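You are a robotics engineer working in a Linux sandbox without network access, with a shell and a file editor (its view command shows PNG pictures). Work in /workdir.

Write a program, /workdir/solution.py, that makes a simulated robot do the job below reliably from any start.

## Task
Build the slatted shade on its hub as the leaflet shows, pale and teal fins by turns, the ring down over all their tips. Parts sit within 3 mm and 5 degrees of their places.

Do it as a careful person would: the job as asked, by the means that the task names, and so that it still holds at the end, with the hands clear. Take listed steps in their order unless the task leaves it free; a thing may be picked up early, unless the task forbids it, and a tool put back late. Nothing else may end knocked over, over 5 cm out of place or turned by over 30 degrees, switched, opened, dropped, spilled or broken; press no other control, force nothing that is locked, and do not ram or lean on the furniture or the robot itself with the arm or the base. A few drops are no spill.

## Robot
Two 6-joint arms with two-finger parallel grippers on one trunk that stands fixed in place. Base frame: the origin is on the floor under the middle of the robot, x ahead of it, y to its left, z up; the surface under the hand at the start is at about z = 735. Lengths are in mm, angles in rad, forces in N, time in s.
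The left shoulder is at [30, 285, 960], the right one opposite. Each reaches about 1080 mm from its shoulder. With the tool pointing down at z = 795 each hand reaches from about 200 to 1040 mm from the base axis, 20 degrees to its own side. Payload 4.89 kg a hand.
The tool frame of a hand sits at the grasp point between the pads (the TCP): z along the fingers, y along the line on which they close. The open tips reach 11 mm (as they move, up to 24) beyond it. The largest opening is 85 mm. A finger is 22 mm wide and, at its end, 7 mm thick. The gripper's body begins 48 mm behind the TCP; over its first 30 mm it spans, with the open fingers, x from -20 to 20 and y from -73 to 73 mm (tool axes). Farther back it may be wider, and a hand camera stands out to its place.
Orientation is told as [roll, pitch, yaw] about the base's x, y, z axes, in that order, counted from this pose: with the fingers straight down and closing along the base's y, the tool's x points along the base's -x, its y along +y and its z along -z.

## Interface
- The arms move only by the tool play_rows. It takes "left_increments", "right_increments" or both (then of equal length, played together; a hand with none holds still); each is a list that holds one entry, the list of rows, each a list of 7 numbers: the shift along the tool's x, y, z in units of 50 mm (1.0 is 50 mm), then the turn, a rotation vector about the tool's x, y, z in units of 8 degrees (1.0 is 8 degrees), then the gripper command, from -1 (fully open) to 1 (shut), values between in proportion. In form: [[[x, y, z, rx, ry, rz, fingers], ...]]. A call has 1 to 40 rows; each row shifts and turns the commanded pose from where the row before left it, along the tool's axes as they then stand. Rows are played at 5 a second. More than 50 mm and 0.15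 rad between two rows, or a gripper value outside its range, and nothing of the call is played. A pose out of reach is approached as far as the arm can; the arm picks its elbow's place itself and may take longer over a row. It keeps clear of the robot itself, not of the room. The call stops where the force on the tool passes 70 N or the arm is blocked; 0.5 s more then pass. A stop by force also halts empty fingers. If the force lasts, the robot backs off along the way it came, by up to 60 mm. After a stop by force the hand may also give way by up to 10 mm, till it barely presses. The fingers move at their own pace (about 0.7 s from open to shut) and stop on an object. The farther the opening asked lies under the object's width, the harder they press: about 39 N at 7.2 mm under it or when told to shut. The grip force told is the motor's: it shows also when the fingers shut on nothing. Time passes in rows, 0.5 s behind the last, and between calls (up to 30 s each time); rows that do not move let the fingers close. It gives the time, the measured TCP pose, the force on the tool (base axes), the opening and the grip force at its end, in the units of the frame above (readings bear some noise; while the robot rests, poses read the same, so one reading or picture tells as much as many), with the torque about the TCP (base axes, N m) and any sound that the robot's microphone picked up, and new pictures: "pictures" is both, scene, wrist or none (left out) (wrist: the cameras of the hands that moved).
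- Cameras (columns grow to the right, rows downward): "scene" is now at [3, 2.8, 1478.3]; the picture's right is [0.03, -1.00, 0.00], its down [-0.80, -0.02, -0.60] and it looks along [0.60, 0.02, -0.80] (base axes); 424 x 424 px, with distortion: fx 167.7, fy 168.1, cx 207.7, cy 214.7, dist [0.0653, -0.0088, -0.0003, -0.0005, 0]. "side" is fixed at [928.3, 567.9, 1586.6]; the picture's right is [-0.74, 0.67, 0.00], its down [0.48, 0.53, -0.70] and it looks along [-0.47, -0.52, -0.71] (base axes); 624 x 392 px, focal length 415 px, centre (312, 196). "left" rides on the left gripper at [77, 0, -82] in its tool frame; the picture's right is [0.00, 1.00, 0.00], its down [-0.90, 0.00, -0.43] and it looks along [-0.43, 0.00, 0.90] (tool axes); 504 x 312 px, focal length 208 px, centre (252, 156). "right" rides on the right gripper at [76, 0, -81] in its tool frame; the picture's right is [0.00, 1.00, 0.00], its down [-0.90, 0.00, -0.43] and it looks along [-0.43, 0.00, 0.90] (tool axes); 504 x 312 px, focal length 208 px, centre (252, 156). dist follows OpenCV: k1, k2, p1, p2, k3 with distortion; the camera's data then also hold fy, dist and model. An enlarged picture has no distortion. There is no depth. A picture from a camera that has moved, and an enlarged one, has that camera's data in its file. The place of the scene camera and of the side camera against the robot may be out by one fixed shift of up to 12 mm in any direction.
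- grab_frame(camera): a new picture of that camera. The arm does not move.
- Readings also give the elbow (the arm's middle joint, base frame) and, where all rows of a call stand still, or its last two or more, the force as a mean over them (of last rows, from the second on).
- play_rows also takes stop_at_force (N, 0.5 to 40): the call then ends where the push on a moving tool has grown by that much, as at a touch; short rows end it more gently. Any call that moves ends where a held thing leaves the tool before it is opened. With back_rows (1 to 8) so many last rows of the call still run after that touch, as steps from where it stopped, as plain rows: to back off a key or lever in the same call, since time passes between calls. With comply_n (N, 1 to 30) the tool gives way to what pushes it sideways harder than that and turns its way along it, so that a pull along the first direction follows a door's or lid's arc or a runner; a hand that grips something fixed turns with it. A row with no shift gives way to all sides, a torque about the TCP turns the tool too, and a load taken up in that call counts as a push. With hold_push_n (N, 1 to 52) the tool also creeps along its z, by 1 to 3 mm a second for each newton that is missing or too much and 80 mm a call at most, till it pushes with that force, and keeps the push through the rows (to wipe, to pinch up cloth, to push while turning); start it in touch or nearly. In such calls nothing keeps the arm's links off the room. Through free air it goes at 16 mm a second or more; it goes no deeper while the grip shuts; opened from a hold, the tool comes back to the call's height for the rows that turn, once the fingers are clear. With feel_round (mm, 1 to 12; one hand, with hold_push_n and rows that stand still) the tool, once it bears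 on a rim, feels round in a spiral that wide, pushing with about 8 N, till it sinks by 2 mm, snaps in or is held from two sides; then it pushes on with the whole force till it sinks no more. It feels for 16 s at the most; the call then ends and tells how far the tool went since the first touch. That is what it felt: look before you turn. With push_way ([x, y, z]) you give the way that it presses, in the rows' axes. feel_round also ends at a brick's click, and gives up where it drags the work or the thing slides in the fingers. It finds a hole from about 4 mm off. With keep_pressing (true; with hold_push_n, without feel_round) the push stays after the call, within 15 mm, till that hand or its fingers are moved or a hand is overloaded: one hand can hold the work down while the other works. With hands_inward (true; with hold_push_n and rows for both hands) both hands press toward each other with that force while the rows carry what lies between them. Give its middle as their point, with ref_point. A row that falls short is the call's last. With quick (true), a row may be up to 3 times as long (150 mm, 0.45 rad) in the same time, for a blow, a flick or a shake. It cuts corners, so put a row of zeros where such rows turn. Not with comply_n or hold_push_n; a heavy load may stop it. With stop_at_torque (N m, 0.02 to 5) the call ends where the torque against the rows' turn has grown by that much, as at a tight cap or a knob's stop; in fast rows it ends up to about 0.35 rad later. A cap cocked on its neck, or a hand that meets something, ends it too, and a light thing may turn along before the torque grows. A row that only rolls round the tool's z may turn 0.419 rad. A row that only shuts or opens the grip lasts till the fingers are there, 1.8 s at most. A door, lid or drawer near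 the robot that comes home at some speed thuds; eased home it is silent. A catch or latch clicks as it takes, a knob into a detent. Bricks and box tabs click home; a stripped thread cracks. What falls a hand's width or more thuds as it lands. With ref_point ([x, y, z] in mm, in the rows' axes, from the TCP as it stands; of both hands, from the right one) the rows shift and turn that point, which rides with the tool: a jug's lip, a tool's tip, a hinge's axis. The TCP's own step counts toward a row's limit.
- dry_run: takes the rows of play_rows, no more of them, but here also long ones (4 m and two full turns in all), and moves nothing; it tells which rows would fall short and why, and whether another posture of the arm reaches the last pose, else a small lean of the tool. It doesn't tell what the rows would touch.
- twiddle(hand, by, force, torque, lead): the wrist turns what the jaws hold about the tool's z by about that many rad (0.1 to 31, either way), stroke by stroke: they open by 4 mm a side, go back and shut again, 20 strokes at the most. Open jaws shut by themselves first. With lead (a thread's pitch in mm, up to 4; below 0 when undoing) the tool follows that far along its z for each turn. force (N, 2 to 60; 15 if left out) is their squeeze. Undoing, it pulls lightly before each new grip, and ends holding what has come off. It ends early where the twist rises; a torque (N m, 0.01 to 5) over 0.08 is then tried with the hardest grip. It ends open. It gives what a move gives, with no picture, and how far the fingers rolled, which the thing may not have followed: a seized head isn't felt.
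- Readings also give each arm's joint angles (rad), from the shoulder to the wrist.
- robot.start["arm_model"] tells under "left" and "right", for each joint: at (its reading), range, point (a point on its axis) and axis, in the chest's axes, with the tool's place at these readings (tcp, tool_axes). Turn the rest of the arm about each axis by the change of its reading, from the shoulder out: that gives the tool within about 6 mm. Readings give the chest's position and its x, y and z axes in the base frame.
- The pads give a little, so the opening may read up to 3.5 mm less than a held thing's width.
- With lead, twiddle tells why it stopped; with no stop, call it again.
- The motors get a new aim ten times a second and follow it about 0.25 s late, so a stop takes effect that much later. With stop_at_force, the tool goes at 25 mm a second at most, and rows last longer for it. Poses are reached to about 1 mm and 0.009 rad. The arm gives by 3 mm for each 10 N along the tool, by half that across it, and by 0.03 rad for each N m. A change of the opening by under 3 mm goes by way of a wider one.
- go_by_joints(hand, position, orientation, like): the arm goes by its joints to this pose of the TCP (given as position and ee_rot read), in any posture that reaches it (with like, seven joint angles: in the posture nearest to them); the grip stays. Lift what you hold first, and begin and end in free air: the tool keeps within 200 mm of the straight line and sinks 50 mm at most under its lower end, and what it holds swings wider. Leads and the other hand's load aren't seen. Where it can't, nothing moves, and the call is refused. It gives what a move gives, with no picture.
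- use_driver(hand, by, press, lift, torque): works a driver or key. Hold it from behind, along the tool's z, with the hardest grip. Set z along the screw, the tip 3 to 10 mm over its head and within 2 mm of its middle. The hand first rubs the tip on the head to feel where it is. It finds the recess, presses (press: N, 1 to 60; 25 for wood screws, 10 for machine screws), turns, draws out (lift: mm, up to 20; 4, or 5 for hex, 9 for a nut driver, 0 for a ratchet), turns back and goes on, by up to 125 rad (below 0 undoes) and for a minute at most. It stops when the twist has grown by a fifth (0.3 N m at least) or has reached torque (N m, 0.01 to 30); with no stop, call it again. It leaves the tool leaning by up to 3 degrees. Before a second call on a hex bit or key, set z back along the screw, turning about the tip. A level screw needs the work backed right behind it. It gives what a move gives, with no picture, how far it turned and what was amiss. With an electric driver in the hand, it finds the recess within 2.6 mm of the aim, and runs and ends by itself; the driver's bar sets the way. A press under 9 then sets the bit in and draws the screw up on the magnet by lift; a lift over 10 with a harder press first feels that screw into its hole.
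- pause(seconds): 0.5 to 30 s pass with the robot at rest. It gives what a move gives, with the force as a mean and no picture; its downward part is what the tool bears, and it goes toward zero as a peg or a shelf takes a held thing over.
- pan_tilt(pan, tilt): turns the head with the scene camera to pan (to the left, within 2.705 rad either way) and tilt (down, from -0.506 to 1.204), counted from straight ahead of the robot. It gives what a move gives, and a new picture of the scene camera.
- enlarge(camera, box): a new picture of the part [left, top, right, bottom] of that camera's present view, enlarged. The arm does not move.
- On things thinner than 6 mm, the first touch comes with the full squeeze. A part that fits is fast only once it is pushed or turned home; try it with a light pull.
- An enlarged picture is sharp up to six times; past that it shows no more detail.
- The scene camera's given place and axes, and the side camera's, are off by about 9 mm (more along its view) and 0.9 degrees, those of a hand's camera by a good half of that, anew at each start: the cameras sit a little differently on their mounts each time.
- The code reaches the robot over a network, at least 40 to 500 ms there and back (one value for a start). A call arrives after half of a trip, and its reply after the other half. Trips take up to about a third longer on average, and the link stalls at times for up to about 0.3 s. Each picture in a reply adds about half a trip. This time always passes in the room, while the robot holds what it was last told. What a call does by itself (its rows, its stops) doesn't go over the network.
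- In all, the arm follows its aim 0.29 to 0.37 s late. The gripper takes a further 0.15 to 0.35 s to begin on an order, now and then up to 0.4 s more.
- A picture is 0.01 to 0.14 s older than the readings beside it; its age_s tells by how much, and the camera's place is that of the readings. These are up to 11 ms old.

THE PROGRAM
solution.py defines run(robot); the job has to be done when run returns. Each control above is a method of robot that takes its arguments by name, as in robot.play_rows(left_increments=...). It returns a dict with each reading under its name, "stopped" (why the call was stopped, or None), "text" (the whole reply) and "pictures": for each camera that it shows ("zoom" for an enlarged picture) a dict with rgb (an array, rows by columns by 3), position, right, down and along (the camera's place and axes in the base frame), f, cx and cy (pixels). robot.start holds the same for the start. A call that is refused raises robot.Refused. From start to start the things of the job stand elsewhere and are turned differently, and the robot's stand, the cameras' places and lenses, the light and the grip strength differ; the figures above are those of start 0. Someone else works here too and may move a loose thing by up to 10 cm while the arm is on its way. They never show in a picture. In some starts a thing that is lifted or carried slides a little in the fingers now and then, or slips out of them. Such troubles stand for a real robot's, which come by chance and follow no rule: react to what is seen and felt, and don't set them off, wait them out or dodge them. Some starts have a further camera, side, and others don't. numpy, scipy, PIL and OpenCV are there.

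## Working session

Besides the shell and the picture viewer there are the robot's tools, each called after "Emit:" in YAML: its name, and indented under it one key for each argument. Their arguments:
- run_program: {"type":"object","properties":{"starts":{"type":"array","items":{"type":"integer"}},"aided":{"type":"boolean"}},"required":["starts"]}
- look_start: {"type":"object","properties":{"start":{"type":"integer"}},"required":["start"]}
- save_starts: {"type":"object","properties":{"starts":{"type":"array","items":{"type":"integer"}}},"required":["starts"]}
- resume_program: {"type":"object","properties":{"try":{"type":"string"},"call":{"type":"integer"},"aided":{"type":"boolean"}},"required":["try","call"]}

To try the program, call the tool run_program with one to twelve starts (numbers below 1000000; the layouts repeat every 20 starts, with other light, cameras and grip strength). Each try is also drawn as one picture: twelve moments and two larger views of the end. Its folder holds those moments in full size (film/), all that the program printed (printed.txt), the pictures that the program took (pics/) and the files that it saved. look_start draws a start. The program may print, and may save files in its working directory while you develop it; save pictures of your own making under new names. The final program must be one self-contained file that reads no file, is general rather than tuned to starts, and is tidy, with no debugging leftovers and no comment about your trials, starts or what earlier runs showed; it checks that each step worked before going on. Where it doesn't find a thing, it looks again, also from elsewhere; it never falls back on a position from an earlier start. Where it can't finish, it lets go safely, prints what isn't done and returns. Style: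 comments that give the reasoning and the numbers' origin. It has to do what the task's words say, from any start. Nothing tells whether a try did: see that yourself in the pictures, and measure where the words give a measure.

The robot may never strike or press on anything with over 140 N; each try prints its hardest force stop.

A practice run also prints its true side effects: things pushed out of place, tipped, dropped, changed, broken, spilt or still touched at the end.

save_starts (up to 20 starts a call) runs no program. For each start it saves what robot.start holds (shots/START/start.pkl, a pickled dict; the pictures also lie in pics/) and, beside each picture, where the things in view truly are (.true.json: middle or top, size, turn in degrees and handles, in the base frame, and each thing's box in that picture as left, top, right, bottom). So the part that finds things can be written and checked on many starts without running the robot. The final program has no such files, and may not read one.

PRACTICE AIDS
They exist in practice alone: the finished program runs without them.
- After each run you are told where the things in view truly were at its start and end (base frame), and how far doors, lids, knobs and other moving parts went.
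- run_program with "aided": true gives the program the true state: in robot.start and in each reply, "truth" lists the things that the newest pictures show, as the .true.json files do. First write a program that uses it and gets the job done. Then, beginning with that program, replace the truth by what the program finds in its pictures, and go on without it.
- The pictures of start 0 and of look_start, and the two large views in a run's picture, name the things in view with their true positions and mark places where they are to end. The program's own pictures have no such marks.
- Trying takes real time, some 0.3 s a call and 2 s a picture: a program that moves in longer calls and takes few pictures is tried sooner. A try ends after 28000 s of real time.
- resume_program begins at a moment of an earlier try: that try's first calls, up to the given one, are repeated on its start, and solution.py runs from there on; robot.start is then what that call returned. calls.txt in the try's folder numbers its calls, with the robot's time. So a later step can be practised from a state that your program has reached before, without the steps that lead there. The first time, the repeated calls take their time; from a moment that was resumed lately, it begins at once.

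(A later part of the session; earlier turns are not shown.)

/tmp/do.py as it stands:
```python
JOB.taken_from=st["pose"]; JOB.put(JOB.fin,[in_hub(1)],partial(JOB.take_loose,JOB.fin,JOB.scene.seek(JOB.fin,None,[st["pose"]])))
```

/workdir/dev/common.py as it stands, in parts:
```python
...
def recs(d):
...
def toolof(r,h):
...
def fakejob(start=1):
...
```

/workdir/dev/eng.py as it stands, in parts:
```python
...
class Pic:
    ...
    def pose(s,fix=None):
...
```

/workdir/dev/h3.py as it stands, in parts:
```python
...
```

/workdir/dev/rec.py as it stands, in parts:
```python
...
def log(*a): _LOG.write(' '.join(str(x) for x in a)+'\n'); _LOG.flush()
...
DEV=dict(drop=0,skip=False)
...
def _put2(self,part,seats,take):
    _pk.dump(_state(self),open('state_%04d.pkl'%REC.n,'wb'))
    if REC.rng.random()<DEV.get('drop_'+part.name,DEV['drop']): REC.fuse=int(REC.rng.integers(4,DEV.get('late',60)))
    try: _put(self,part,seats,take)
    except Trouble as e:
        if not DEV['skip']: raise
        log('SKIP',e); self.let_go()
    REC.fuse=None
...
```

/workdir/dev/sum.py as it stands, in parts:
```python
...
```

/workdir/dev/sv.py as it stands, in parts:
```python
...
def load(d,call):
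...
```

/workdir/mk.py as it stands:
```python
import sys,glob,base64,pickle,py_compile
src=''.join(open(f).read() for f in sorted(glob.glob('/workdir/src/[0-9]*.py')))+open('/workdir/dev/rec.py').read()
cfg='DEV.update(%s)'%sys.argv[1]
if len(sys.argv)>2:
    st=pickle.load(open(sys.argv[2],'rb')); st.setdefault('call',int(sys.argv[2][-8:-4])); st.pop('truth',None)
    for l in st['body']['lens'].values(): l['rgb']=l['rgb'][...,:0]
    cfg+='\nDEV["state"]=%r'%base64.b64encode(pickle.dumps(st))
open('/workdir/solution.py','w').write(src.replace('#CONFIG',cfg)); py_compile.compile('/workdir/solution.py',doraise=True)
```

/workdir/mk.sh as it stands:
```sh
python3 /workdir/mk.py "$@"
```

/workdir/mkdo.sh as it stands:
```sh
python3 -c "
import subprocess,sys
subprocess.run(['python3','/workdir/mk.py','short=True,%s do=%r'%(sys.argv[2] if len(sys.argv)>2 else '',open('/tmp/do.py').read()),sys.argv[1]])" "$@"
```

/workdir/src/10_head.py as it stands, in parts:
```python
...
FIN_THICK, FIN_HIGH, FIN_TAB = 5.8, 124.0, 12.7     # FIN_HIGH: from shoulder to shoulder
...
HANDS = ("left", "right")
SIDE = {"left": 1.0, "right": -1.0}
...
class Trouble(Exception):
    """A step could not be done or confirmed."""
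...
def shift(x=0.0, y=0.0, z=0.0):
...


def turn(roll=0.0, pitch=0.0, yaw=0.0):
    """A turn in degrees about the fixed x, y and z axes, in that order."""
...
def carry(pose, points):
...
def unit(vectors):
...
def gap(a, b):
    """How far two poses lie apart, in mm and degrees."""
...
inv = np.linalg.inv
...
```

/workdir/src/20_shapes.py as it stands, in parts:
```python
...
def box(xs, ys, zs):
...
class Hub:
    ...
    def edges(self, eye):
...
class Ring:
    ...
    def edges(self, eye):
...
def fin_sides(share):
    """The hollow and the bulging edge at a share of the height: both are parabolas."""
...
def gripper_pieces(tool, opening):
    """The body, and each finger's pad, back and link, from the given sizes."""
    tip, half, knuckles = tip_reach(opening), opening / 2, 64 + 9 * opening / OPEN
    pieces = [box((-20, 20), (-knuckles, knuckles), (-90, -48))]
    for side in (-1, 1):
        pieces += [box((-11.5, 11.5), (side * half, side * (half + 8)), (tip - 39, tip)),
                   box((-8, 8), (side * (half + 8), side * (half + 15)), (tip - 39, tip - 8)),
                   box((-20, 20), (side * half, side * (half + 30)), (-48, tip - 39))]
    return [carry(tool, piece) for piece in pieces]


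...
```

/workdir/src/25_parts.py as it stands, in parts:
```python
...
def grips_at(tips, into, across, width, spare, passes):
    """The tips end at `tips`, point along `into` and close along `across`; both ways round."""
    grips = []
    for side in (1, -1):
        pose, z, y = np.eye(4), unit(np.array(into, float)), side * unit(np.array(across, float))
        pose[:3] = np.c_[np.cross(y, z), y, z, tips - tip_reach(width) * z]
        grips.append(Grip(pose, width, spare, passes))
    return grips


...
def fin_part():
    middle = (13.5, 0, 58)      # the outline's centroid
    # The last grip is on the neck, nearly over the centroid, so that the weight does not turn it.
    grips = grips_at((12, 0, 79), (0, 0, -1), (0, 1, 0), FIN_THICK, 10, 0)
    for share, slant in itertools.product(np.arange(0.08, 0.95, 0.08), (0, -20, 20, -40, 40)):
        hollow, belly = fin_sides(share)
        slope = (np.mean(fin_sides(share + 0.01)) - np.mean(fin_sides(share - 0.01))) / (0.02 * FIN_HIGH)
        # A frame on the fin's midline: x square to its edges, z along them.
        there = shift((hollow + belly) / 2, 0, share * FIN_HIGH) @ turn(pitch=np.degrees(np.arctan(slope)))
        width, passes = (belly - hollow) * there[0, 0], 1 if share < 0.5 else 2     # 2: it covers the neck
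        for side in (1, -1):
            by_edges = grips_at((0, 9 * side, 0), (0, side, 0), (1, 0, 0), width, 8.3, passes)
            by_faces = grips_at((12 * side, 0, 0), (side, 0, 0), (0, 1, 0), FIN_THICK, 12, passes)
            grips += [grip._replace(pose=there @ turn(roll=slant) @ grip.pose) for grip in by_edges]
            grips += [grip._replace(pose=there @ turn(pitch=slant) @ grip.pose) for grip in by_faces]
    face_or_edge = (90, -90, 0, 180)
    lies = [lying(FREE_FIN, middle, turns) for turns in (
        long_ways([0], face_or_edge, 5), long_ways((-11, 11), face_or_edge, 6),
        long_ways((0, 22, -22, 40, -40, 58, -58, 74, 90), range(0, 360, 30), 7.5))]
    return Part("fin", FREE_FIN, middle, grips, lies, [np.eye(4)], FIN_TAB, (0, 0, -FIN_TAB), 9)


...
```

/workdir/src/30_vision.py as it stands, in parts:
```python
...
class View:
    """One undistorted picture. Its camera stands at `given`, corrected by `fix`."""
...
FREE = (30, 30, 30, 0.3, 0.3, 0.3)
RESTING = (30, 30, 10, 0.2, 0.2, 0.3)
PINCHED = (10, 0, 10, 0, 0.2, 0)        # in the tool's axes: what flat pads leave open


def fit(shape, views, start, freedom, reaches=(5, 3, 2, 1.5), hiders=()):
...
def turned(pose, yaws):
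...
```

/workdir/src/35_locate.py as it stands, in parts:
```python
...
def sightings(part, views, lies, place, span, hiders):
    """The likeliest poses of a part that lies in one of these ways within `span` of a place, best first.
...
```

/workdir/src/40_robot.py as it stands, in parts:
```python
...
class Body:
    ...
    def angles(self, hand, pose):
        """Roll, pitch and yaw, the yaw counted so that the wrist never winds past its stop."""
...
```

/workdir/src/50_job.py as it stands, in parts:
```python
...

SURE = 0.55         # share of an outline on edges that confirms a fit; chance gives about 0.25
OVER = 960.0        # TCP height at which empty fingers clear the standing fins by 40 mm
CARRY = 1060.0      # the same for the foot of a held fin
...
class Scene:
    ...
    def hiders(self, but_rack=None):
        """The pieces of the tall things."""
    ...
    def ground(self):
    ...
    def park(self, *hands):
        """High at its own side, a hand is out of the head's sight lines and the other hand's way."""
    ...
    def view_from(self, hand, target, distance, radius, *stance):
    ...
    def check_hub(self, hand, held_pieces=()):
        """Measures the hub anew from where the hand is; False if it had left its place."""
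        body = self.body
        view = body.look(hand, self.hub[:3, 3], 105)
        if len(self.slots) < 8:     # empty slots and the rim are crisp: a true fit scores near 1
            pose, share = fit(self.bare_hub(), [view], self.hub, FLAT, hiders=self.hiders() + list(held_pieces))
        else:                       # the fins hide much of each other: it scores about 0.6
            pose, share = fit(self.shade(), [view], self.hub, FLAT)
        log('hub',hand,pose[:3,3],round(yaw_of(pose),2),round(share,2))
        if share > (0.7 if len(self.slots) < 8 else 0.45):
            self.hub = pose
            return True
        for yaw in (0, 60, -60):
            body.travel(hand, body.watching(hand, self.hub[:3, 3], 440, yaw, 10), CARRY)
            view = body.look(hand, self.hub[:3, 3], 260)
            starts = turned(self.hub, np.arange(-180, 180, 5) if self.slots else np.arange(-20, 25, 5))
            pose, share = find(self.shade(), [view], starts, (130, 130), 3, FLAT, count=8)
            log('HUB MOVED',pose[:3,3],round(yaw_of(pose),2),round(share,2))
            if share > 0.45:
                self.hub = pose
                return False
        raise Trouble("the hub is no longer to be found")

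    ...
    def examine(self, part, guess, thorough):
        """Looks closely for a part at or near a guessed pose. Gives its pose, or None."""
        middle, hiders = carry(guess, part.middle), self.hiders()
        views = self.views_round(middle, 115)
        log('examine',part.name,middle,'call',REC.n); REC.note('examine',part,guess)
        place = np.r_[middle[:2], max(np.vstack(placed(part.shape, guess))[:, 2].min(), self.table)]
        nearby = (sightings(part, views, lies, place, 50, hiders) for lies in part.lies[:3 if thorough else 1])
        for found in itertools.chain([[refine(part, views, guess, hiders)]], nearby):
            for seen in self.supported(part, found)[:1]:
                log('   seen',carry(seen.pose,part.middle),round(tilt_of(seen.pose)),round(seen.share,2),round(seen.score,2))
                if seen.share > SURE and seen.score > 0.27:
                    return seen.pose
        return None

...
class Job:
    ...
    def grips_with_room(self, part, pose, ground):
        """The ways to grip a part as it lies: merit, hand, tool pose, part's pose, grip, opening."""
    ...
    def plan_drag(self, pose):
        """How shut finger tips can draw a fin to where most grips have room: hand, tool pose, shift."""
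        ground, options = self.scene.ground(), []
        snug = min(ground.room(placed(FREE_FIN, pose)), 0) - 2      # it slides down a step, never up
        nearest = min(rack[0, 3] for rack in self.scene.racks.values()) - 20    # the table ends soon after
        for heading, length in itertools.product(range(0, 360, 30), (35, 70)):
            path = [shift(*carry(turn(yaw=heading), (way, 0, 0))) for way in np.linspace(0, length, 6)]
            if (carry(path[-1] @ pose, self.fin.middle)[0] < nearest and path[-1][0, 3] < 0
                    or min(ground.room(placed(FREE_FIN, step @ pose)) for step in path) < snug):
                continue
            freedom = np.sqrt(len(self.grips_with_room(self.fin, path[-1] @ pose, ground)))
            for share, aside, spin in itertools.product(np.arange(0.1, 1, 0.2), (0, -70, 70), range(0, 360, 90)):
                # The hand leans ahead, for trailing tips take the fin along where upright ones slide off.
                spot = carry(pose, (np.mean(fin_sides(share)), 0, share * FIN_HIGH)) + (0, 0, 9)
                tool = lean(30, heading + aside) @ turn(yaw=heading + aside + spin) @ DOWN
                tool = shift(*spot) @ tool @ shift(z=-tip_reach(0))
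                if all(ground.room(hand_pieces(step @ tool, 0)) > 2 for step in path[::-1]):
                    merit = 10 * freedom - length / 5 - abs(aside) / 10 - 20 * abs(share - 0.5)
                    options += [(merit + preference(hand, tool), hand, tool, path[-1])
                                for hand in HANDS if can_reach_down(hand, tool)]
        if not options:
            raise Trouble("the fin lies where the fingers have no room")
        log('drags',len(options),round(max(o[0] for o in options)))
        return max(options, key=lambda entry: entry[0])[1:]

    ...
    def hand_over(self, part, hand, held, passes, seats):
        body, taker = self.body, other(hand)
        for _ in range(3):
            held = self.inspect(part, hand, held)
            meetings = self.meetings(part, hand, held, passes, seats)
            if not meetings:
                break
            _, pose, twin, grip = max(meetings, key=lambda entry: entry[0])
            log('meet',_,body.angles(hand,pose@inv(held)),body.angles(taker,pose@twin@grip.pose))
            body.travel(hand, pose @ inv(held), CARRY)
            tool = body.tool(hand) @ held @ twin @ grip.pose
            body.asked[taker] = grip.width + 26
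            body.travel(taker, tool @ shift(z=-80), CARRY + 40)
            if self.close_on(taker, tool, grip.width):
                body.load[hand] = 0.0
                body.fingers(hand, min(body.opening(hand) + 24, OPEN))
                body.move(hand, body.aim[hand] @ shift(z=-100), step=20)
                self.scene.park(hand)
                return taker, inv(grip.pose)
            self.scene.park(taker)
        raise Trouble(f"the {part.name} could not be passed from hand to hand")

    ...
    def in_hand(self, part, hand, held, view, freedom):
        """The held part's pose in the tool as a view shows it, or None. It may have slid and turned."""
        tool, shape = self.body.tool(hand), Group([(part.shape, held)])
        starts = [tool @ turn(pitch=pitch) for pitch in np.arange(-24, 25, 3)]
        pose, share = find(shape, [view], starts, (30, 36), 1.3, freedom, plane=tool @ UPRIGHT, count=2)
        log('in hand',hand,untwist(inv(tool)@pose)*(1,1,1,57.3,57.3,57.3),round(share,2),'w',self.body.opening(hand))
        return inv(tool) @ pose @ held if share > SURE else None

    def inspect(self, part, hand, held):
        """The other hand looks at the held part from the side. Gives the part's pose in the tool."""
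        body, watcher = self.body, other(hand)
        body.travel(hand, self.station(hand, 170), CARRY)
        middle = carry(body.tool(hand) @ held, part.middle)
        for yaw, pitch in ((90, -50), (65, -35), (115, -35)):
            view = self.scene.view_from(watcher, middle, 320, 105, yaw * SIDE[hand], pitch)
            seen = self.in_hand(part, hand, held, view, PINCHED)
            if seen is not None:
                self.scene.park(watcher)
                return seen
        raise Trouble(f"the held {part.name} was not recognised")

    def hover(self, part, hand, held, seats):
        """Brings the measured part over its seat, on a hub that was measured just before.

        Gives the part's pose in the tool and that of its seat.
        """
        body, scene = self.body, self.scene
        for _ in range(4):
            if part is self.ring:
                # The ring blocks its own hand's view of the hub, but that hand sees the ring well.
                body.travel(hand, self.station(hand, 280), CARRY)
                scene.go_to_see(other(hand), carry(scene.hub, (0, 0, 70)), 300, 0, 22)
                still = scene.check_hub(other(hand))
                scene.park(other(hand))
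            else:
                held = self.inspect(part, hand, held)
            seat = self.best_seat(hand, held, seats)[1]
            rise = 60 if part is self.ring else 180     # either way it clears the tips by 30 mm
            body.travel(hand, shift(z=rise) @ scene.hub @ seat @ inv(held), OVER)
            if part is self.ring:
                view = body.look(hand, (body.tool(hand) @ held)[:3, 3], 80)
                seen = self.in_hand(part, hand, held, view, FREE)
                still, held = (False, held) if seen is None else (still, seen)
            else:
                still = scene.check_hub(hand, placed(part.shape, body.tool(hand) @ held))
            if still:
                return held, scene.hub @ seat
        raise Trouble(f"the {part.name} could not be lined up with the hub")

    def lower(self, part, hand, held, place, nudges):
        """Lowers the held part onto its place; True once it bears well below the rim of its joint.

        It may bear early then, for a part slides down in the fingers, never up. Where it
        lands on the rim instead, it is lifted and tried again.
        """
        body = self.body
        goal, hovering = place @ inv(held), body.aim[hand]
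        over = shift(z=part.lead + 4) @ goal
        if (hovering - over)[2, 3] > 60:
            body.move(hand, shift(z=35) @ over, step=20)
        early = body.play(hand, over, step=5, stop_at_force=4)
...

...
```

View /workdir/pics/a.png

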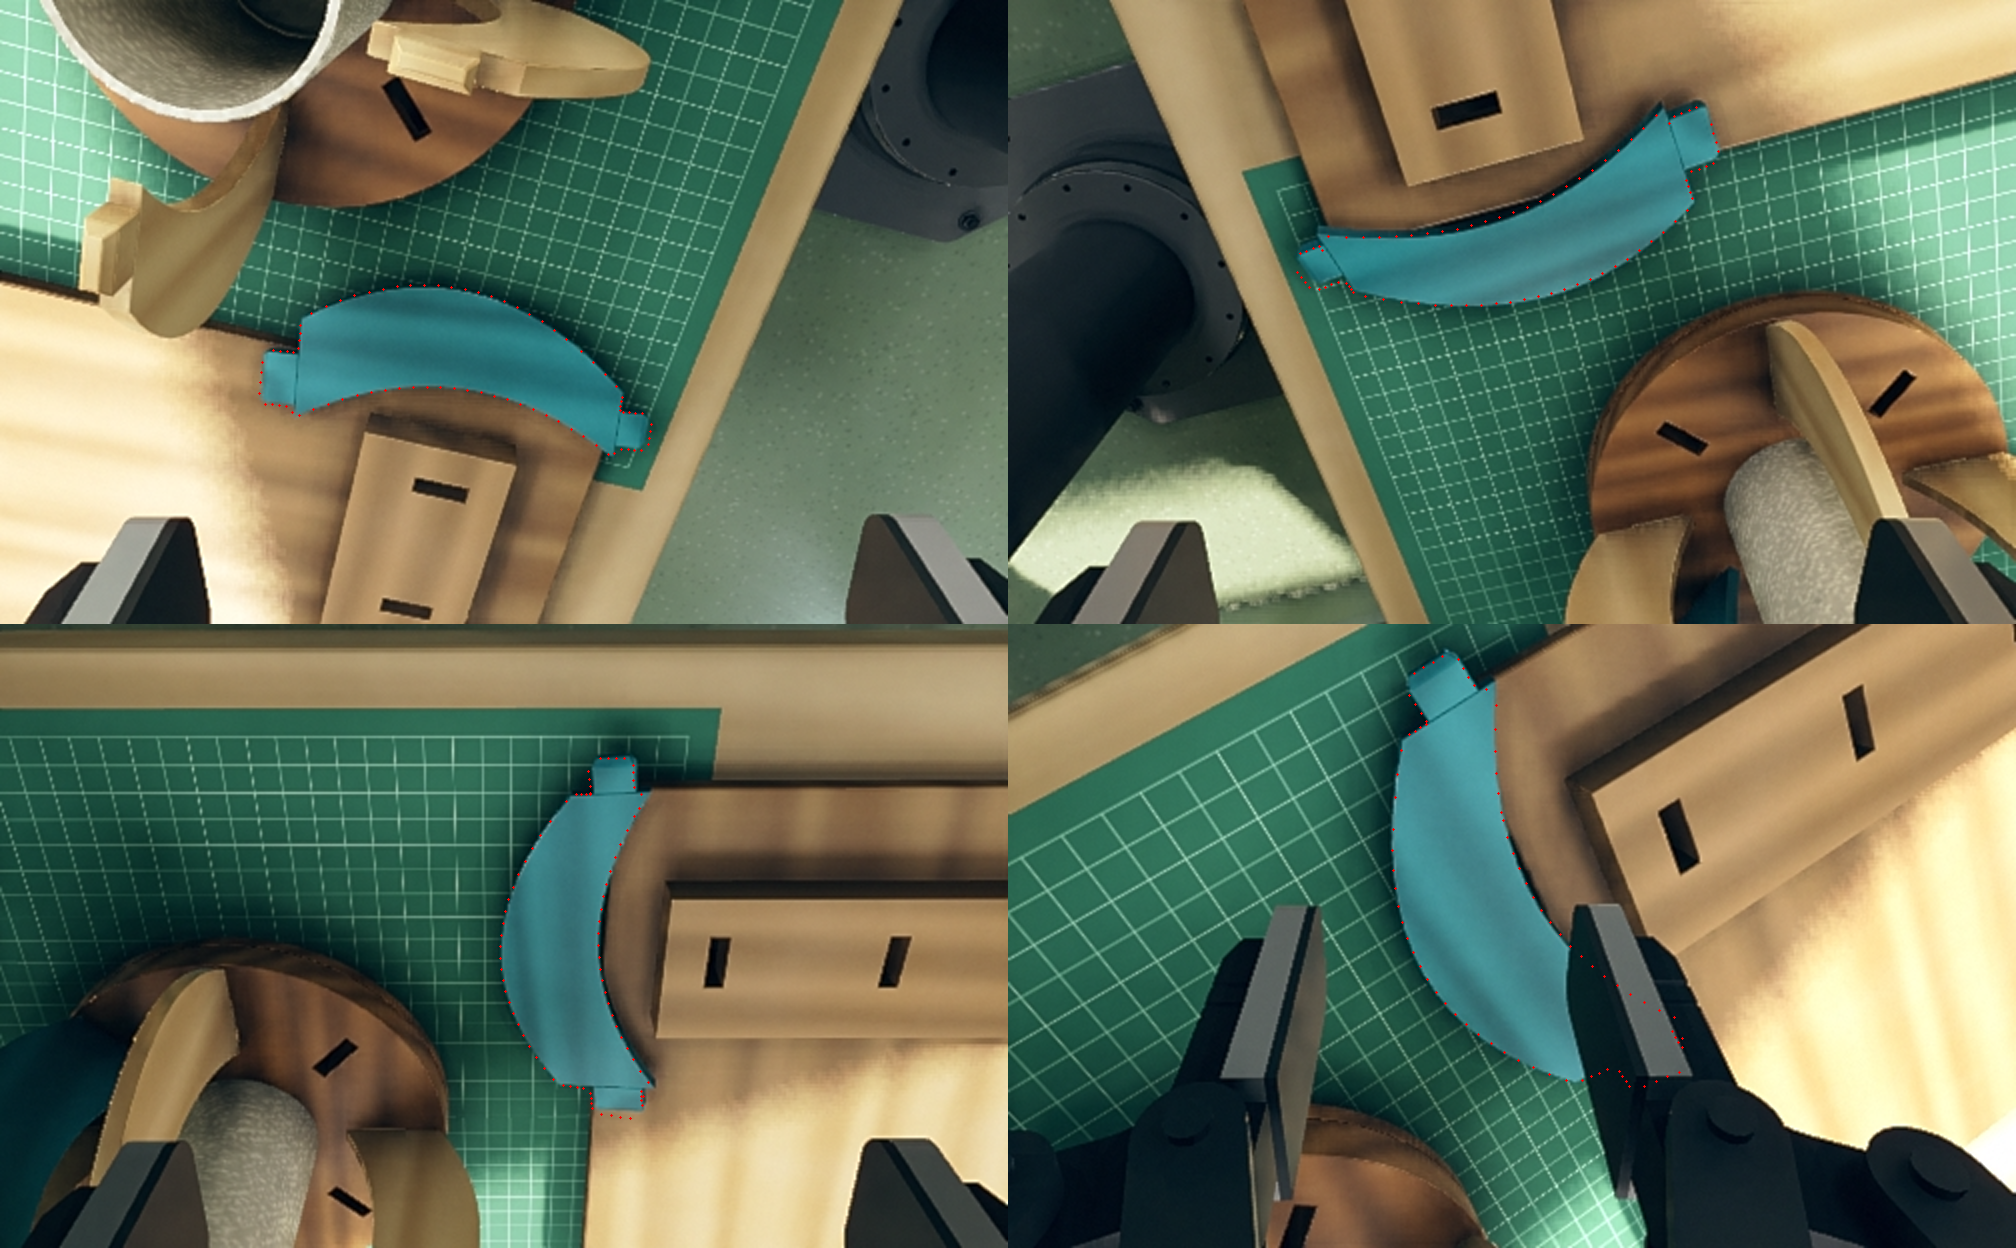

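```bash
cd /workdir; for d in runs/012* runs/013*; do grep -h '^plan\|gripped\|TAKE\|at grip\|SLIPPED\|^==' $d/log.txt | cut -c1-130 | sed -E 's/(\.[0-9])[0-9]+/\1/g' | tr '\n' ' ' | sed 's/plan/\nplan/g' | sed "s|^|${d:5} |" | tr -s ' ' | cut -c1-260; done | grep plan | grep -v 'w 59\|w 34.5'
```

```text
012_start1 plan left [549.6 400.8 796.2] [ 0.0 -4.1 0.4] final False w 5.8 21.8 room 13.3 50.2 at grip [-0.3 -1.4 0.9] False gripped 6.1 30.8 [ 0.7 -0.5 0.5] t 404.3 call 152 at grip [-0.8 0.0 -2.3] False gripped 6.1 30.6 [0.1 0.2 0.2] t 448.6 call 165 
013_start0 plan left [366.1 115.9 760.7] [ 6.6 -0.1 -89.9] final False w 5.8 21.8 room 1.1 50.2 == fin right 2 pale 6 -55 54 call 300 at grip [-2.7 -0.4 0.9] False gripped 6.0 37.8 [-0.7 0. -0.3] t 1354.5 call 308 SLIPPED [ 561.4 -229.7 953. ] t 1359.8 call 31
013_start0 plan right [ 679.0 -187.3 768.3] [2.0 7.0 9.5] final False w 38.3 54.3 room 0.3 50.4 at grip [-2.8 0.1 0.7] False gripped 40.3 38.4 [-0.1 -0.2 3.1] t 1432.3 call 332 at grip [ 0.0 2.4 -1.4] False gripped 5.9 37.6 [ 0. -1.1 1.5] t 1467.8 call 343 == 
013_start0 plan left [371.6 133.4 781.7] [ -3.2 -5.0 -89.8] final False w 5.8 21.8 room 21.7 50.0 
013_start0 plan left [365.2 81.5 782.2] [-4.2 0.3 89.9 ] final False w 5.8 21.8 room 22.9 50.2 at grip [-0.6 0.8 0.3] False gripped 0.0 30.9 [-0.1 0.3 0.1] t 1907.3 call 461 TAKE failed == fin right 3 teal 7 -10 59 call 535 at grip [-1.9 -0.4 -1.0] False gripp
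013_start10 plan left [768.2 83.2 757.9] [ 0.3 0.8 80.8] final False w 37.6 53.6 room 0.3 49.9 at grip [ 0.5 -0.4 -1.4] False gripped 39.8 33.8 [-0.1 -0.2 3.8] t 841.5 call 312 at grip [-0.6 -1.9 1.0] False gripped 6.1 32.5 [ 0.5 -1.7 -0.3] t 880.4 call 324 ==
013_start12 plan left [465.3 102.6 763.0] [ 7.0 3.3 -89.4] final False w 5.8 21.8 room 2.5 50.1 at grip [ 0.7 -3.4 -0.2] False gripped 0.1 32.8 [ 0.4 0.9 -0.5] t 520.2 call 191 TAKE failed == fin right 2 pale 6 -50 55 call 213 at grip [ 0.5 -0.1 0.8] False gri
013_start12 plan right [649.4 -73.1 768.6 ] [ -1.4 5.6 -54.4] final False w 37.6 53.6 room 9.9 50.4 at grip [ 1.4 -0.4 2.4 ] False gripped 40.0 39.1 [1. 0.2 1. ] t 750.3 call 249 at grip [ 0.6 -2.8 -1.5] False gripped 6.3 38.4 [ 1.5 -1.4 0.9] t 796.9 call 266 
013_start14 plan right [415.5 76.3 822.0] [-24.7 41.0 72.5] final True w 5.8 21.8 room 59.6 76.8 at grip [ 0.1 -0.7 1.6] False gripped 0.0 23.0 [ 0.1 1.2 -0.7] t 674.8 call 165 TAKE failed 
013_start14 plan left [452.7 76.8 837.3] [-8.9 1.7 89.7] final False w 5.8 21.8 room 76.6 49.8 
013_start14 plan left [464.5 49.7 784.9] [ 4.8 1.3 -89.7] final False w 5.8 21.8 room 24.9 50.2 at grip [ 0.2 -2.3 -1.4] False gripped 0.2 23.1 [-0.6 0.2 -0.4] t 840.0 call 201 TAKE failed 
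013_start14 plan left [466.0 65.7 773.9] [-4.9 1.3 89.8] final False w 5.8 21.8 room 13.8 32.3 at grip [ 0.6 1.3 -0.5] False gripped 0.1 25.7 [ 1. -0.8 0.4] t 878.1 call 215 TAKE failed 
013_start14 plan left [447.5 54.2 882.1] [ 8.6 3.9 -89.6] final False w 5.8 21.8 room 121.1 32.3 at grip [-0.3 0.0 -2.0] False gripped 0.0 25.7 [ 0.1 0. -0.5] t 1036.9 call 245 TAKE failed == fin left 3 pale 0 12 59 call 341 at grip [ 1.7 -0.0 -0.8] False grip
013_start14 plan right [ 412.4 -235.8 815.6] [-18.4 2.3 89.2] final False w 5.8 21.8 room 54.0 50.2 at grip [ 0.0 -0.5 1.2] False gripped 0.2 26.0 [ 0. -0.5 0.5] t 2354.0 call 451 TAKE failed 
013_start14 plan right [438.6 -10.4 875.2 ] [-12.3 2.1 89.5] final False w 5.8 21.8 room 47.2 50.2 at grip [ 0.1 1.0 -0.5 ] False gripped 0.0 26.0 [-0.3 -0.3 -0.5] t 2822.7 call 520 TAKE failed 
013_start14 plan left [442.2 3.1 892.4] [ 10.0 6.5 -88.9] final False w 5.8 21.8 room 65.6 50.2 at grip [-1.6 -1.8 0.9] False gripped 0.0 25.9 [ 0.1 -0.3 -0.9] t 2889.9 call 534 TAKE failed 
013_start14 plan left [443.1 11.8 898.2] [ 9.2 -0.0 -89.9] final False w 5.8 21.8 room 74.9 50.2 at grip [-2.1 -1.7 0.3] False gripped 0.0 25.7 [-0.5 -0.1 0.4] t 2921.3 call 547 TAKE failed 
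013_start14 plan left [445.2 11.3 887.2] [ 9.1 -0.3 -89.9] final False w 5.8 21.8 room 43.3 50.2 at grip [-0.6 0.4 -1.8] False gripped 0.2 26.0 [-0.7 -0.1 0.3] t 2953.2 call 560 TAKE failed == fin right 1 pale 2 102 50 call 569 at grip [-0.5 1.3 -0.2] False gr
013_start14 plan right [ 660.7 -298.7 786.6] [-0.6 -0.1 7.6] final False w 37.6 53.6 room 0.3 49.9 at grip [-1.0 0.5 -1.6] False gripped 40.4 31.6 [-1.4 2. 4. ] t 3069.5 call 599 at grip [-0.9 -1.9 1.1] False gripped 5.8 31.1 [0.7 0.5 0.3] t 3109.4 call 612 ==
013_start14 plan left [760.4 74.9 757.9] [-0.5 0.0 50.2] final False w 37.6 53.6 room 0.3 49.9 at grip [0.5 1.4 0.1] False gripped 39.7 31.6 [-0.1 -0.4 -1.2] t 3342.5 call 690 at grip [-0.0 -0.1 -1.1] False gripped 6.0 30.4 [-0.2 0.2 0. ] t 3380.6 call 700 == 
013_start14 plan left [513.1 280.7 816.3] [ 9.9 0.8 -89.8] final False w 5.8 21.8 room 34.0 50.2 == fin right 3 teal 7 -33 57 call 857 at grip [ 0.1 -0.5 -0.2] False gripped 6.0 30.3 [-0.1 1.2 0.2] t 4175.7 call 863 == ring call 884 
013_start19 plan right [566.4 -14.1 773.0] [ 4.3 1.8 -89.6] final False w 5.8 21.8 room 12.8 50.2 at grip [-2.2 0.2 -0.4] False gripped 0.1 14.9 [-0.5 -0.4 -1. ] t 420.8 call 146 TAKE failed == fin left 3 pale 4 -138 46 call 268 at grip [ 0.9 -0.8 -0.6] False 
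013_start19 plan right [841.8 -18.9 759.2] [ -2.8 -0.7 -16.3] final False w 37.6 53.6 room 0.3 51.1 at grip [ 1.9 -1.0 -0.6] False gripped 40.2 20.1 [-0.2 0.2 -0.4] t 1458.4 call 334 at grip [-0.0 0.2 0.4] False gripped 6.2 18.9 [ 1. -0.5 0.1] t 1495.0 call 34
013_start19 plan left [829.6 94.4 758.5 ] [-1.6 0.2 46.0] final False w 38.3 54.3 room 0.3 50.4 at grip [-0.4 -0.6 1.2 ] False gripped 40.5 19.8 [ 0.4 -0.1 -0.4] t 1659.0 call 397 at grip [1.5 1.0 1.3] False gripped 5.9 18.7 [-0.4 -1.3 0.6] t 1700.0 call 411 =
013_start19 plan right [ 839.4 -133.1 769.7] [ 6.7 -0.0 22.0] final False w 37.6 53.6 room 0.3 50.4 at grip [0.7 0.4 1.4] False gripped 0.0 16.7 [ 1.3 -0.4 6.6] t 1972.9 call 512 TAKE failed 
013_start19 plan right [ 830.2 -114.1 765.7] [-3.2 -0.6 22.1] final False w 37.6 53.6 room 0.3 50.4 at grip [-0.4 0.1 0.6] False gripped 39.9 19.7 [-0.7 -0.5 0.6] t 2012.8 call 525 at grip [-3.4 1.8 -0.9] False gripped 6.1 18.8 [ 0. -1. 0.8] t 2056.3 call 540 
013_start19 plan right [ 679.3 -243.6 785.8] [-8.6 -1.5 89.8 ] final False w 5.8 21.8 room 1.1 50.0 at grip [-1.1 0.1 -0.6] False gripped 0.2 16.3 [-0.4 -0.8 -1.3] t 2237.3 call 601 TAKE failed == ring call 610 
013_start6 plan right [465.6 -4.9 782.7] [ 4.0 0.3 -89.9] final False w 5.8 21.8 room 23.4 50.2 at grip [ 1.2 -0.4 0.1] False gripped 0.1 16.5 [0.1 0.4 0.2] t 436.2 call 138 TAKE failed 
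013_start6 plan right [465.6 -36.6 761.4] [-7.7 1.3 89.7] final False w 5.8 21.8 room 1.4 50.2 at grip [ 1.7 0.7 -0.1] True gripped 0.0 17.1 [-0.7 0.2 0.7] t 587.9 call 163 TAKE failed == fin left 3 pale 0 8 59 call 286 at grip [ 2.2 -1.2 -0.0] False gripped 6
013_start6 plan left [764.9 116.3 758.0] [ -1.6 0.2 -16.4] final False w 37.6 53.6 room 0.3 42.0 at grip [ 1.5 -2.4 1.7] False gripped 39.9 20.9 [-0.7 0.9 -0.2] t 1608.0 call 323 at grip [-0.0 0.4 -1.7] False gripped 5.9 20.1 [0.6 2.3 1.7] t 1660.2 call 338 ==
013_start6 plan left [469.1 81.9 764.4 ] [ 0.4 -0.3 -90.1] final False w 5.8 21.8 room 5.7 50.2 == fin right 2 pale 6 -82 52 call 497 at grip [ 0.2 0.9 -0.1] False gripped 6.0 19.4 [-0.2 1. -0.7] t 2656.7 call 504 == fin left 1 teal 5 -127 47 call 521 at grip 
013_start6 plan left [743.9 227.9 766.6] [ -0.8 0.2 -19.1 ] final False w 37.6 53.6 room 0.3 42.0 at grip [-0.7 0.0 0.5] False gripped 40.0 20.6 [ 0.5 -0.7 -0.2] t 2873.7 call 580 at grip [-0.9 0.0 -2.1] False gripped 6.2 20.5 [0.2 0.3 1.1] t 2918.3 call 592 =
013_start6 plan right [ 526.4 -229.8 801.3 ] [ 0.7 -2.8 89.9 ] final False w 5.8 21.8 room 18.1 50.2 == ring call 806 
```

```bash
cd /workdir; python3 - <<'EOF'
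s=open('src/20_shapes.py').read()
s=s.replace('''    """The body, and each finger's pad, back and link, from the given sizes."""''','''    """The body, and each finger's pad, back and link, from the given sizes.

    The pads count as 2 shorter: their corners are round, and they may brush what a part lies on.
    """''')
s=s.replace("(tip - 39, tip)),","(tip - 39, tip - 2)),")
open('src/20_shapes.py','w').write(s)
s=open('src/25_parts.py').read()
s=s.replace('''            by_edges = grips_at((0, 9 * side, 0), (0, side, 0), (1, 0, 0), width, 8.3, passes)
''','').replace('''            grips += [grip._replace(pose=there @ turn(roll=slant) @ grip.pose) for grip in by_edges]
''','').replace('''            grips += [grip._replace(pose=there @ turn(pitch=slant) @ grip.pose) for grip in by_faces]
''','''            grips += [grip._replace(pose=there @ turn(pitch=slant) @ grip.pose) for grip in by_faces]
            # On a propped fin, a hand that stays more upright reaches deeper on both sides.
            for upright in (0, -7, 7):
                spare = 6.3 - width / 2 * np.sin(np.radians(abs(upright)))
                by_edges = grips_at((0, 9 * side, 0), (0, side, 0), (1, 0, 0), width, spare, passes)
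                grips += [grip._replace(pose=there @ turn(roll=slant, yaw=upright) @ grip.pose) for grip in by_edges]
''')
open('src/25_parts.py','w').write(s)
s=open('src/50_job.py').read()
s=s.replace('''            freedom = np.sqrt(len(self.grips_with_room(self.fin, path[-1] @ pose, ground)))
''','''            # Tips that press on a face which falls away ahead of them slide off it.
            downhill = max(np.sign(pose[2, 1]) * pose[:3, 1] @ unit(path[-1][:3, 3]), 0)
            gain = 10 * np.sqrt(len(self.grips_with_room(self.fin, path[-1] @ pose, ground))) - 300 * downhill
''').replace("merit = 10 * freedom - length","merit = gain - length")
s=s.replace('''                # The hand leans ahead, for trailing tips take the fin along where upright ones slide off.
''','''                # The hand leans ahead, so that the tips trail, or aside, away from tall things.
''')
s=s.replace("held = self.inspect(part, hand, held)\n            meetings","held = self.inspect(part, hand, held, PINCHED_NARROWLY)\n            meetings")
s=s.replace("def inspect(self, part, hand, held):","def inspect(self, part, hand, held, freedom):").replace("self.in_hand(part, hand, held, view, PINCHED)","self.in_hand(part, hand, held, view, freedom)").replace("held = self.inspect(part, hand, held)\n","held = self.inspect(part, hand, held, PINCHED)\n")
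open('src/50_job.py','w').write(s)
s=open('src/30_vision.py').read()
s=s.replace("what flat pads leave open\n","what flat pads leave open\nPINCHED_NARROWLY = (10, 0, 10, 0.1, 0.2, 0)     # a fin held by its edges may also tip between them\n")
open('src/30_vision.py','w').write(s)
EOF
cd dev; cat > h8.py <<'EOF'
from sv import *
job=fakejob()
for d,f in (('019_start78','examine_0243'),('019_start78','examine_0253'),('019_start78','examine_0266')):
    d='/workdir/runs/'+d
    R=recs(d); S=pickle.load(open(d+'/%s.pkl'%f,'rb')); vars(job.scene).update(S['scene'])
    V={}; last=None
    for i,(n,k,o) in enumerate(R):
        if 'left_position' in o: last=o
        if n=='enlarge':
            c=k['camera']; V[i+237]=View(o['pictures']['zoom'],toolof(last,c)@S['body']['mount'][c],S['body']['fix'][c],[q for h in HANDS for q in gripper_pieces(toolof(last,h),last[h+'_width'])])
    vs=[V[i] for i in [i for i in sorted(V) if i<=S['call']][-3:]]
    s=sightings(job.fin,vs,job.fin.lies[0],np.r_[510,158,740],50,job.scene.hiders())[0]
    print(carry(s.pose,job.fin.middle),s.pose[:3,1]); t=time.time()
    for m,hand,tool,frame,grip,op in job.grips_with_room(job.fin,s.pose,job.scene.ground())[:6]:
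        print('  ',round(m),hand,job.body.angles(hand,tool),grip.pose[:3,3],grip.passes,round(op-grip.width),round(gap(tool,frame@grip.pose)[0],1),round(grip.spare,1))
    hand,tool,way=job.plan_drag(s.pose); print(hand,tool[:3,3],job.body.angles(hand,tool),way[:3,3],time.time()-t)
EOF
python3 h8.py
```

```text
[514.02 162.48 747.24] [ 0.01 -0.38  0.93]
drags 114 14
left [461.98 156.   779.58] [30.  0. 10.] [-30.31 -17.5    0.  ] 5.861313104629517
[509.54 158.01 745.99] [ 0.02 -0.35  0.94]
   -187 left [ 18.32   9.07 -22.63] [  5.51  14.38 109.12] 2 16 4.1 6.3
   -196 left [ 19.     7.49 -17.89] [11.07 14.16 99.2 ] 2 8 6.1 6.3
   -198 left [ 18.36  -9.93 -28.9 ] [  2.92  13.51 113.3 ] 2 16 4.6 6.3
   -212 right [ 18.32   9.07 -22.63] [  5.51  14.38 109.12] 2 16 4.1 6.3
   -218 right [ 18.36  -9.93 -28.9 ] [  2.92  13.51 113.3 ] 2 16 4.6 6.3
   -221 right [ 19.     7.49 -17.89] [11.07 14.16 99.2 ] 2 8 6.1 6.3
drags 186 29
left [510.77 160.98 772.75] [-30.   0. -20.] [35.  0.  0.] 8.650172710418701
[517.44 176.14 747.76] [ 0.01 -0.01  1.  ]
drags 310 132
left [482.98 160.48 777.7 ] [ 30.   0. -30.] [-35.   -60.62   0.  ] 27.525110244750977
```

```bash
cd /workdir; sh mkdo.sh runs/015_start78/examine_0237.pkl
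```

```text
(no output)
```

Emit:
resume_program:
  try: "015_start78"
  call: 237
  aided: true

```text
start 78: the program ran to its end; ended at 805 s after 74 calls; force stops 0; side effects: none; picture: runs/020_start78/film.png
truly, at the start (base frame, mm): slotted oak hub middle [585.0, 27.0, 750.0], turned -1.0 degrees; pale fin middle [513.0, 401.0, 821.0], turned 0.0 degrees; teal fin middle [513.0, 337.0, 821.0], turned 0.0 degrees; pale fin middle [513.0, 209.0, 821.0], turned 0.0 degrees; teal fin middle [513.0, 273.0, 821.0], turned 0.0 degrees; pale fin middle [499.0, -284.0, 821.0], turned 1.0 degrees; teal fin middle [497.0, -156.0, 821.0], turned 1.0 degrees; pale fin middle [498.0, -220.0, 821.0], turned 1.0 degrees; teal fin middle [500.0, -348.0, 821.0], turned 1.0 degrees; linen liner middle [421.0, 437.0, 792.0], turned -63.0 degrees; slotted oak ring middle [632.0, -250.0, 760.0], turned -89.0 degrees; liner board middle [586.0, 305.0, 747.0], turned -90.0 degrees; ring board middle [572.0, -251.0, 747.0], turned -89.0 degrees; slatted shade leaflet middle [960.0, 13.0, 868.0], turned -88.0 degrees
truly, at the end (base frame, mm): slotted oak hub middle [585.0, 27.0, 750.0], turned -1.0 degrees; pale fin middle [586.0, 94.0, 819.0], turned 89.0 degrees; teal fin middle [634.0, 74.0, 819.0], turned 44.0 degrees; pale fin middle [652.0, 26.0, 819.0], turned -1.0 degrees; teal fin middle [537.0, -20.0, 819.0], turned -136.0 degrees; pale fin middle [518.0, 28.0, 819.0], turned 180.0 degrees; teal fin middle [497.0, -156.0, 821.0], turned 1.0 degrees; pale fin middle [584.0, -40.0, 819.0], turned -91.0 degrees; linen liner middle [586.0, 27.0, 809.0], turned -60.0 degrees; slotted oak ring middle [632.0, -250.0, 760.0], turned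 -89.0 degrees; liner board middle [586.0, 305.0, 747.0], turned -90.0 degrees; slatted shade leaflet middle [960.0, 13.0, 868.0], turned -88.0 degrees; ring board middle [572.0, -251.0, 747.0], turned -89.0 degrees
DONE
```

```bash
cd /workdir; grep -v '^  File\|^    [a-z~^]' runs/020_start78/log.txt | cut -c1-200
```

```text
examine fin [513.57 162.57 747.37] call 243
      truth [('teal fin', [510.0, 165.0, 746.0], -86.0, 91)]
   seen [513.83 162.31 747.39] 91 0.75 0.37
drags 102 14
DRAG left [-0.49 -0.09 -8.15] [-30.31 -17.5    0.  ] [-30.  -14.7  -5.4] [-0.4  0.2  3.5] [30.  0. 10.]
examine fin [483.52 144.81 747.39] call 253
      truth [('teal fin', [488.0, 158.0, 744.0], -80.0, 92)]
   seen [491.65 155.94 746.72] 92 0.69 0.34
plan left [451.57 147.39 762.64] [ 11.62   6.49 -15.58] passes 2 w 28.4 44.4 back 3.1
   stands Fin 0.37
   at grip [ 0.73 -0.89  0.66] False
gripped 33.2 43.9 [ 0.4 -0.8  0.6] t 634.0 call 258
TAKE failed
examine fin [491.65 155.94 746.72] call 266
      truth [('teal fin', [488.0, 157.0, 744.0], -78.0, 94)]
   seen [491.96 154.83 745.58] 94 0.7 0.36
drags 143 39
DRAG left [ 0.41 -0.81 -3.86] [70.  0.  0.] [21.7 -2.2 -0.3] [-0.6  0.5  0.7] [-30.   0. -20.]
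examine fin [561.96 154.83 745.58] call 276
      truth [('teal fin', [511.0, 155.0, 744.0], -76.0, 94)]
   seen [556.35 153.31 751.11] 95 0.2 0.05
   seen [514.89 152.19 744.9 ] 94 0.67 0.31
plan left [569.76 169.05 763.94] [ -14.32  -28.52 -131.13] passes 1 w 34.4 42.4 back 4.3
   stands Fin 0.21
   at grip [-0.66 -0.15  0.76] False
gripped 36.3 43.7 [ 0.4 -0.2  0.1] t 715.4 call 280
in hand left [-23.07   0.    17.68   1.59   3.59  -0.04] 0.51 w 36.3
in hand left [ 0.74 -0.    3.64 -6.47 -2.24  0.  ] 0.74 w 36.3
meet 51.463357938593674 [-44.01 -51.1  -38.85] [62.56 11.47 -5.9 ]
   at grip [ 1.47 -0.39 -1.64] False
gripped 5.9 42.6 [0.8 1.3 2.2] t 758.7 call 293
in hand right [10.36  0.   10.12  0.   -6.73 -0.  ] 0.97 w 5.9
hub right [585.13  26.29 757.29] -0.74 0.98
  down [ 0.42  0.49 -0.1 ] 0.45 F [-0.2 -0.2  1.6] t 797.5
   stands Fin 0.22
real time 276.3660469055176 cpu 36.962510066
```

```bash
cd /workdir; python3 - <<'EOF'
s=open('src/25_parts.py').read()
old=s[s.index("        width, passes = (belly - hollow)"):s.index("        for side in (1, -1):\n            by_faces")]
s=s.replace(old,'''        # Flat pads, 22 wide, bridge the hollow and meet the tapering edges with their corners.
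        across, _, along = carry(inv(there), outline).T
        hollow, belly = across[abs(along) < 11].min(), across[abs(along) < 11].max()
        there, width = there @ shift((hollow + belly) / 2), belly - hollow
        passes = 1 if share < 0.5 else 2        # 2: the fingers cover the neck
''')
s=s.replace('''    for share, slant in itertools.product(np.arange(0.08''','''    outline = np.vstack([box(fin_sides(s), [0], [s * FIN_HIGH]) for s in np.linspace(0, 1, 125)])
    for share, slant in itertools.product(np.arange(0.08''')
s=s.replace('''        hollow, belly = fin_sides(share)
        slope =''','''        slope =''').replace("there = shift((hollow + belly) / 2, 0, share * FIN_HIGH) @","there = shift(np.mean(fin_sides(share)), 0, share * FIN_HIGH) @")
open('src/25_parts.py','w').write(s)
s=open('src/50_job.py').read()
s=s.replace('''"""The held part's pose in the tool as a view shows it, or None. It may have slid and turned."""''','''"""The held part's pose in the tool as a view shows it, and its share. It may have slid and turned."""''')
s=s.replace("return inv(tool) @ pose @ held if share > SURE else None","return inv(tool) @ pose @ held, share")
s=s.replace('''        for yaw, pitch in ((90, -50), (65, -35), (115, -35)):
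            view = self.scene.view_from(watcher, middle, 320, 105, yaw * SIDE[hand], pitch)
            seen = self.in_hand(part, hand, held, view, freedom)
            if seen is not None:
                self.scene.park(watcher)
                return seen
        raise Trouble(f"the held {part.name} was not recognised")
''','''        fits = []
        for yaw, pitch in ((90, -50), (65, -35), (115, -35)):
            view = self.scene.view_from(watcher, middle, 320, 105, yaw * SIDE[hand], pitch)
            fits.append(self.in_hand(part, hand, held, view, freedom))
            if fits[-1][1] > CRISP:
                break
        self.scene.park(watcher)
        seen, share = max(fits, key=lambda entry: entry[1])
        if share < SURE:
            raise Trouble(f"the held {part.name} was not recognised")
        return seen
''')
s=s.replace('''                seen = self.in_hand(part, hand, held, view, FREE)
                still, held = (False, held) if seen is None else (still, seen)
''','''                seen, share = self.in_hand(part, hand, held, view, FREE)
                still, held = (still, seen) if share > SURE else (False, held)
''')
s=s.replace('''SURE = 0.55         # share of an outline on edges that confirms a fit; chance gives about 0.25
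''','''# Shares of an outline that lie on edges. Chance gives about 0.25, a near miss up to 0.4.
LIKELY, SURE, CRISP = 0.45, 0.55, 0.7
''')
s=s.replace("if share > (0.7 if len(self.slots) < 8 else 0.45):","if share > (CRISP if len(self.slots) < 8 else LIKELY):").replace("            if share > 0.45:","            if share > LIKELY:").replace("if seen.share > SURE and seen.score > 0.27:","if seen.share > LIKELY and seen.score > 0.27:       # wrong poses score under 0.2")
s=s.replace("def lower(self, part, hand, held, place, nudges)","def lower(self, part, hand, held, place, nudges)")
open('src/50_job.py','w').write(s)
EOF
sed -n 28,60p src/25_parts.py; cd dev; python3 - <<'EOF'
from common import *
j=fakejob(); print(sorted({(round(g.pose[2,3]/10),round(g.width,1)) for g in j.fin.grips if g.width>6 and g.spare==6.3 and abs(g.pose[1,2])>.99}), len(j.fin.grips))
EOF
grep -h 'in hand' ../runs/015*/log.txt | awk '{print $(NF-2)}' | sort -n | head -12 | tr '\n' ' '
export OMP_NUM_THREADS=1 OPENBLAS_NUM_THREADS=1; python3 h3.py 0 & python3 h3.py 1; wait
```

```text
def long_ways(rises, spins, yaw_step):
    """Turns of a long thing: its z axis rises over the level, and it is spun about that axis."""
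    return [turn(pitch=90 - rise, yaw=yaw) @ turn(yaw=spin)
            for rise in rises for spin in spins for yaw in np.arange(0, 360, yaw_step)]


def fin_part():
    middle = (13.5, 0, 58)      # the outline's centroid
    # The last grip is on the neck, nearly over the centroid, so that the weight does not turn it.
    grips = grips_at((12, 0, 79), (0, 0, -1), (0, 1, 0), FIN_THICK, 10, 0)
    outline = np.vstack([box(fin_sides(s), [0], [s * FIN_HIGH]) for s in np.linspace(0, 1, 125)])
    for share, slant in itertools.product(np.arange(0.08, 0.95, 0.08), (0, -20, 20, -40, 40)):
        slope = (np.mean(fin_sides(share + 0.01)) - np.mean(fin_sides(share - 0.01))) / (0.02 * FIN_HIGH)
        # A frame on the fin's midline: x square to its edges, z along them.
        there = shift(np.mean(fin_sides(share)), 0, share * FIN_HIGH) @ turn(pitch=np.degrees(np.arctan(slope)))
        # Flat pads, 22 wide, bridge the hollow and meet the tapering edges with their corners.
        across, _, along = carry(inv(there), outline).T
        hollow, belly = across[abs(along) < 11].min(), across[abs(along) < 11].max()
        there, width = there @ shift((hollow + belly) / 2), belly - hollow
        passes = 1 if share < 0.5 else 2        # 2: the fingers cover the neck
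        for side in (1, -1):
            by_faces = grips_at((12 * side, 0, 0), (side, 0, 0), (0, 1, 0), FIN_THICK, 12, passes)
            grips += [grip._replace(pose=there @ turn(pitch=slant) @ grip.pose) for grip in by_faces]
            # On a propped fin, a hand that stays more upright reaches deeper on both sides.
            for upright in (0, -7, 7):
                spare = 6.3 - width / 2 * np.sin(np.radians(abs(upright)))
                by_edges = grips_at((0, 9 * side, 0), (0, side, 0), (1, 0, 0), width, spare, passes)
                grips += [grip._replace(pose=there @ turn(roll=slant, yaw=upright) @ grip.pose) for grip in by_edges]
    face_or_edge = (90, -90, 0, 180)
    lies = [lying(FREE_FIN, middle, turns) for turns in (
        long_ways([0], face_or_edge, 5), long_ways((-11, 11), face_or_edge, 6),
        long_ways((0, 22, -22, 40, -40, 58, -58, 74, 90), range(0, 360, 30), 7.5))]
    return Part("fin", FREE_FIN, middle, grips, lies, [np.eye(4)], FIN_TAB, (0, 0, -FIN_TAB), 9)
[(1, 36.2), (2, 37.7), (3, 38.6), (4, 39.0), (5, 39.1), (6, 38.9), (7, 37.9), (8, 36.4), (9, 34.2), (10, 31.5), (11, 28.3)] 882
0.62 0.64 0.68 0.69 0.71 0.73 0.74 0.75 0.76 0.76 0.76 0.78 (array([1, 2, 5, 9]), array([68,  5,  7,  1])) c78 5 s [0, 26, 12, 7, 4, 13, 10, 8]
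(array([1, 2, 5, 6, 9]), array([58, 11, 10,  1,  1])) c78 5 s [20, 8, 17, 4, 4, 4, 15, 1, 20, 6, 14, 6]
```

```bash
cd /workdir; python3 - <<'EOF'
s=open('dev/rec.py').read()
s=s.replace("    if REC.rng.random()<DEV.get('drop_'","    if DEV.get('p_two'): DEV['two']=part.name=='fin' and REC.rng.random()<DEV['p_two']; log('two',DEV['two'])\n    if REC.rng.random()<DEV.get('drop_'")
open('dev/rec.py','w').write(s)
s=open('dev/sum.py').read()
s=s.replace("|meet|","|meet|DRAG|two True|.*Trouble|")
open('dev/sum.py','w').write(s)
EOF
rm -rf old/src_021; cp -r src old/src_021; sh mk.sh "short=True,drop_fin=0.25,drop_liner=0.5,drop_ring=0.7,late=24,p_two=0.3,seed=5"
```

```text
(no output)
```

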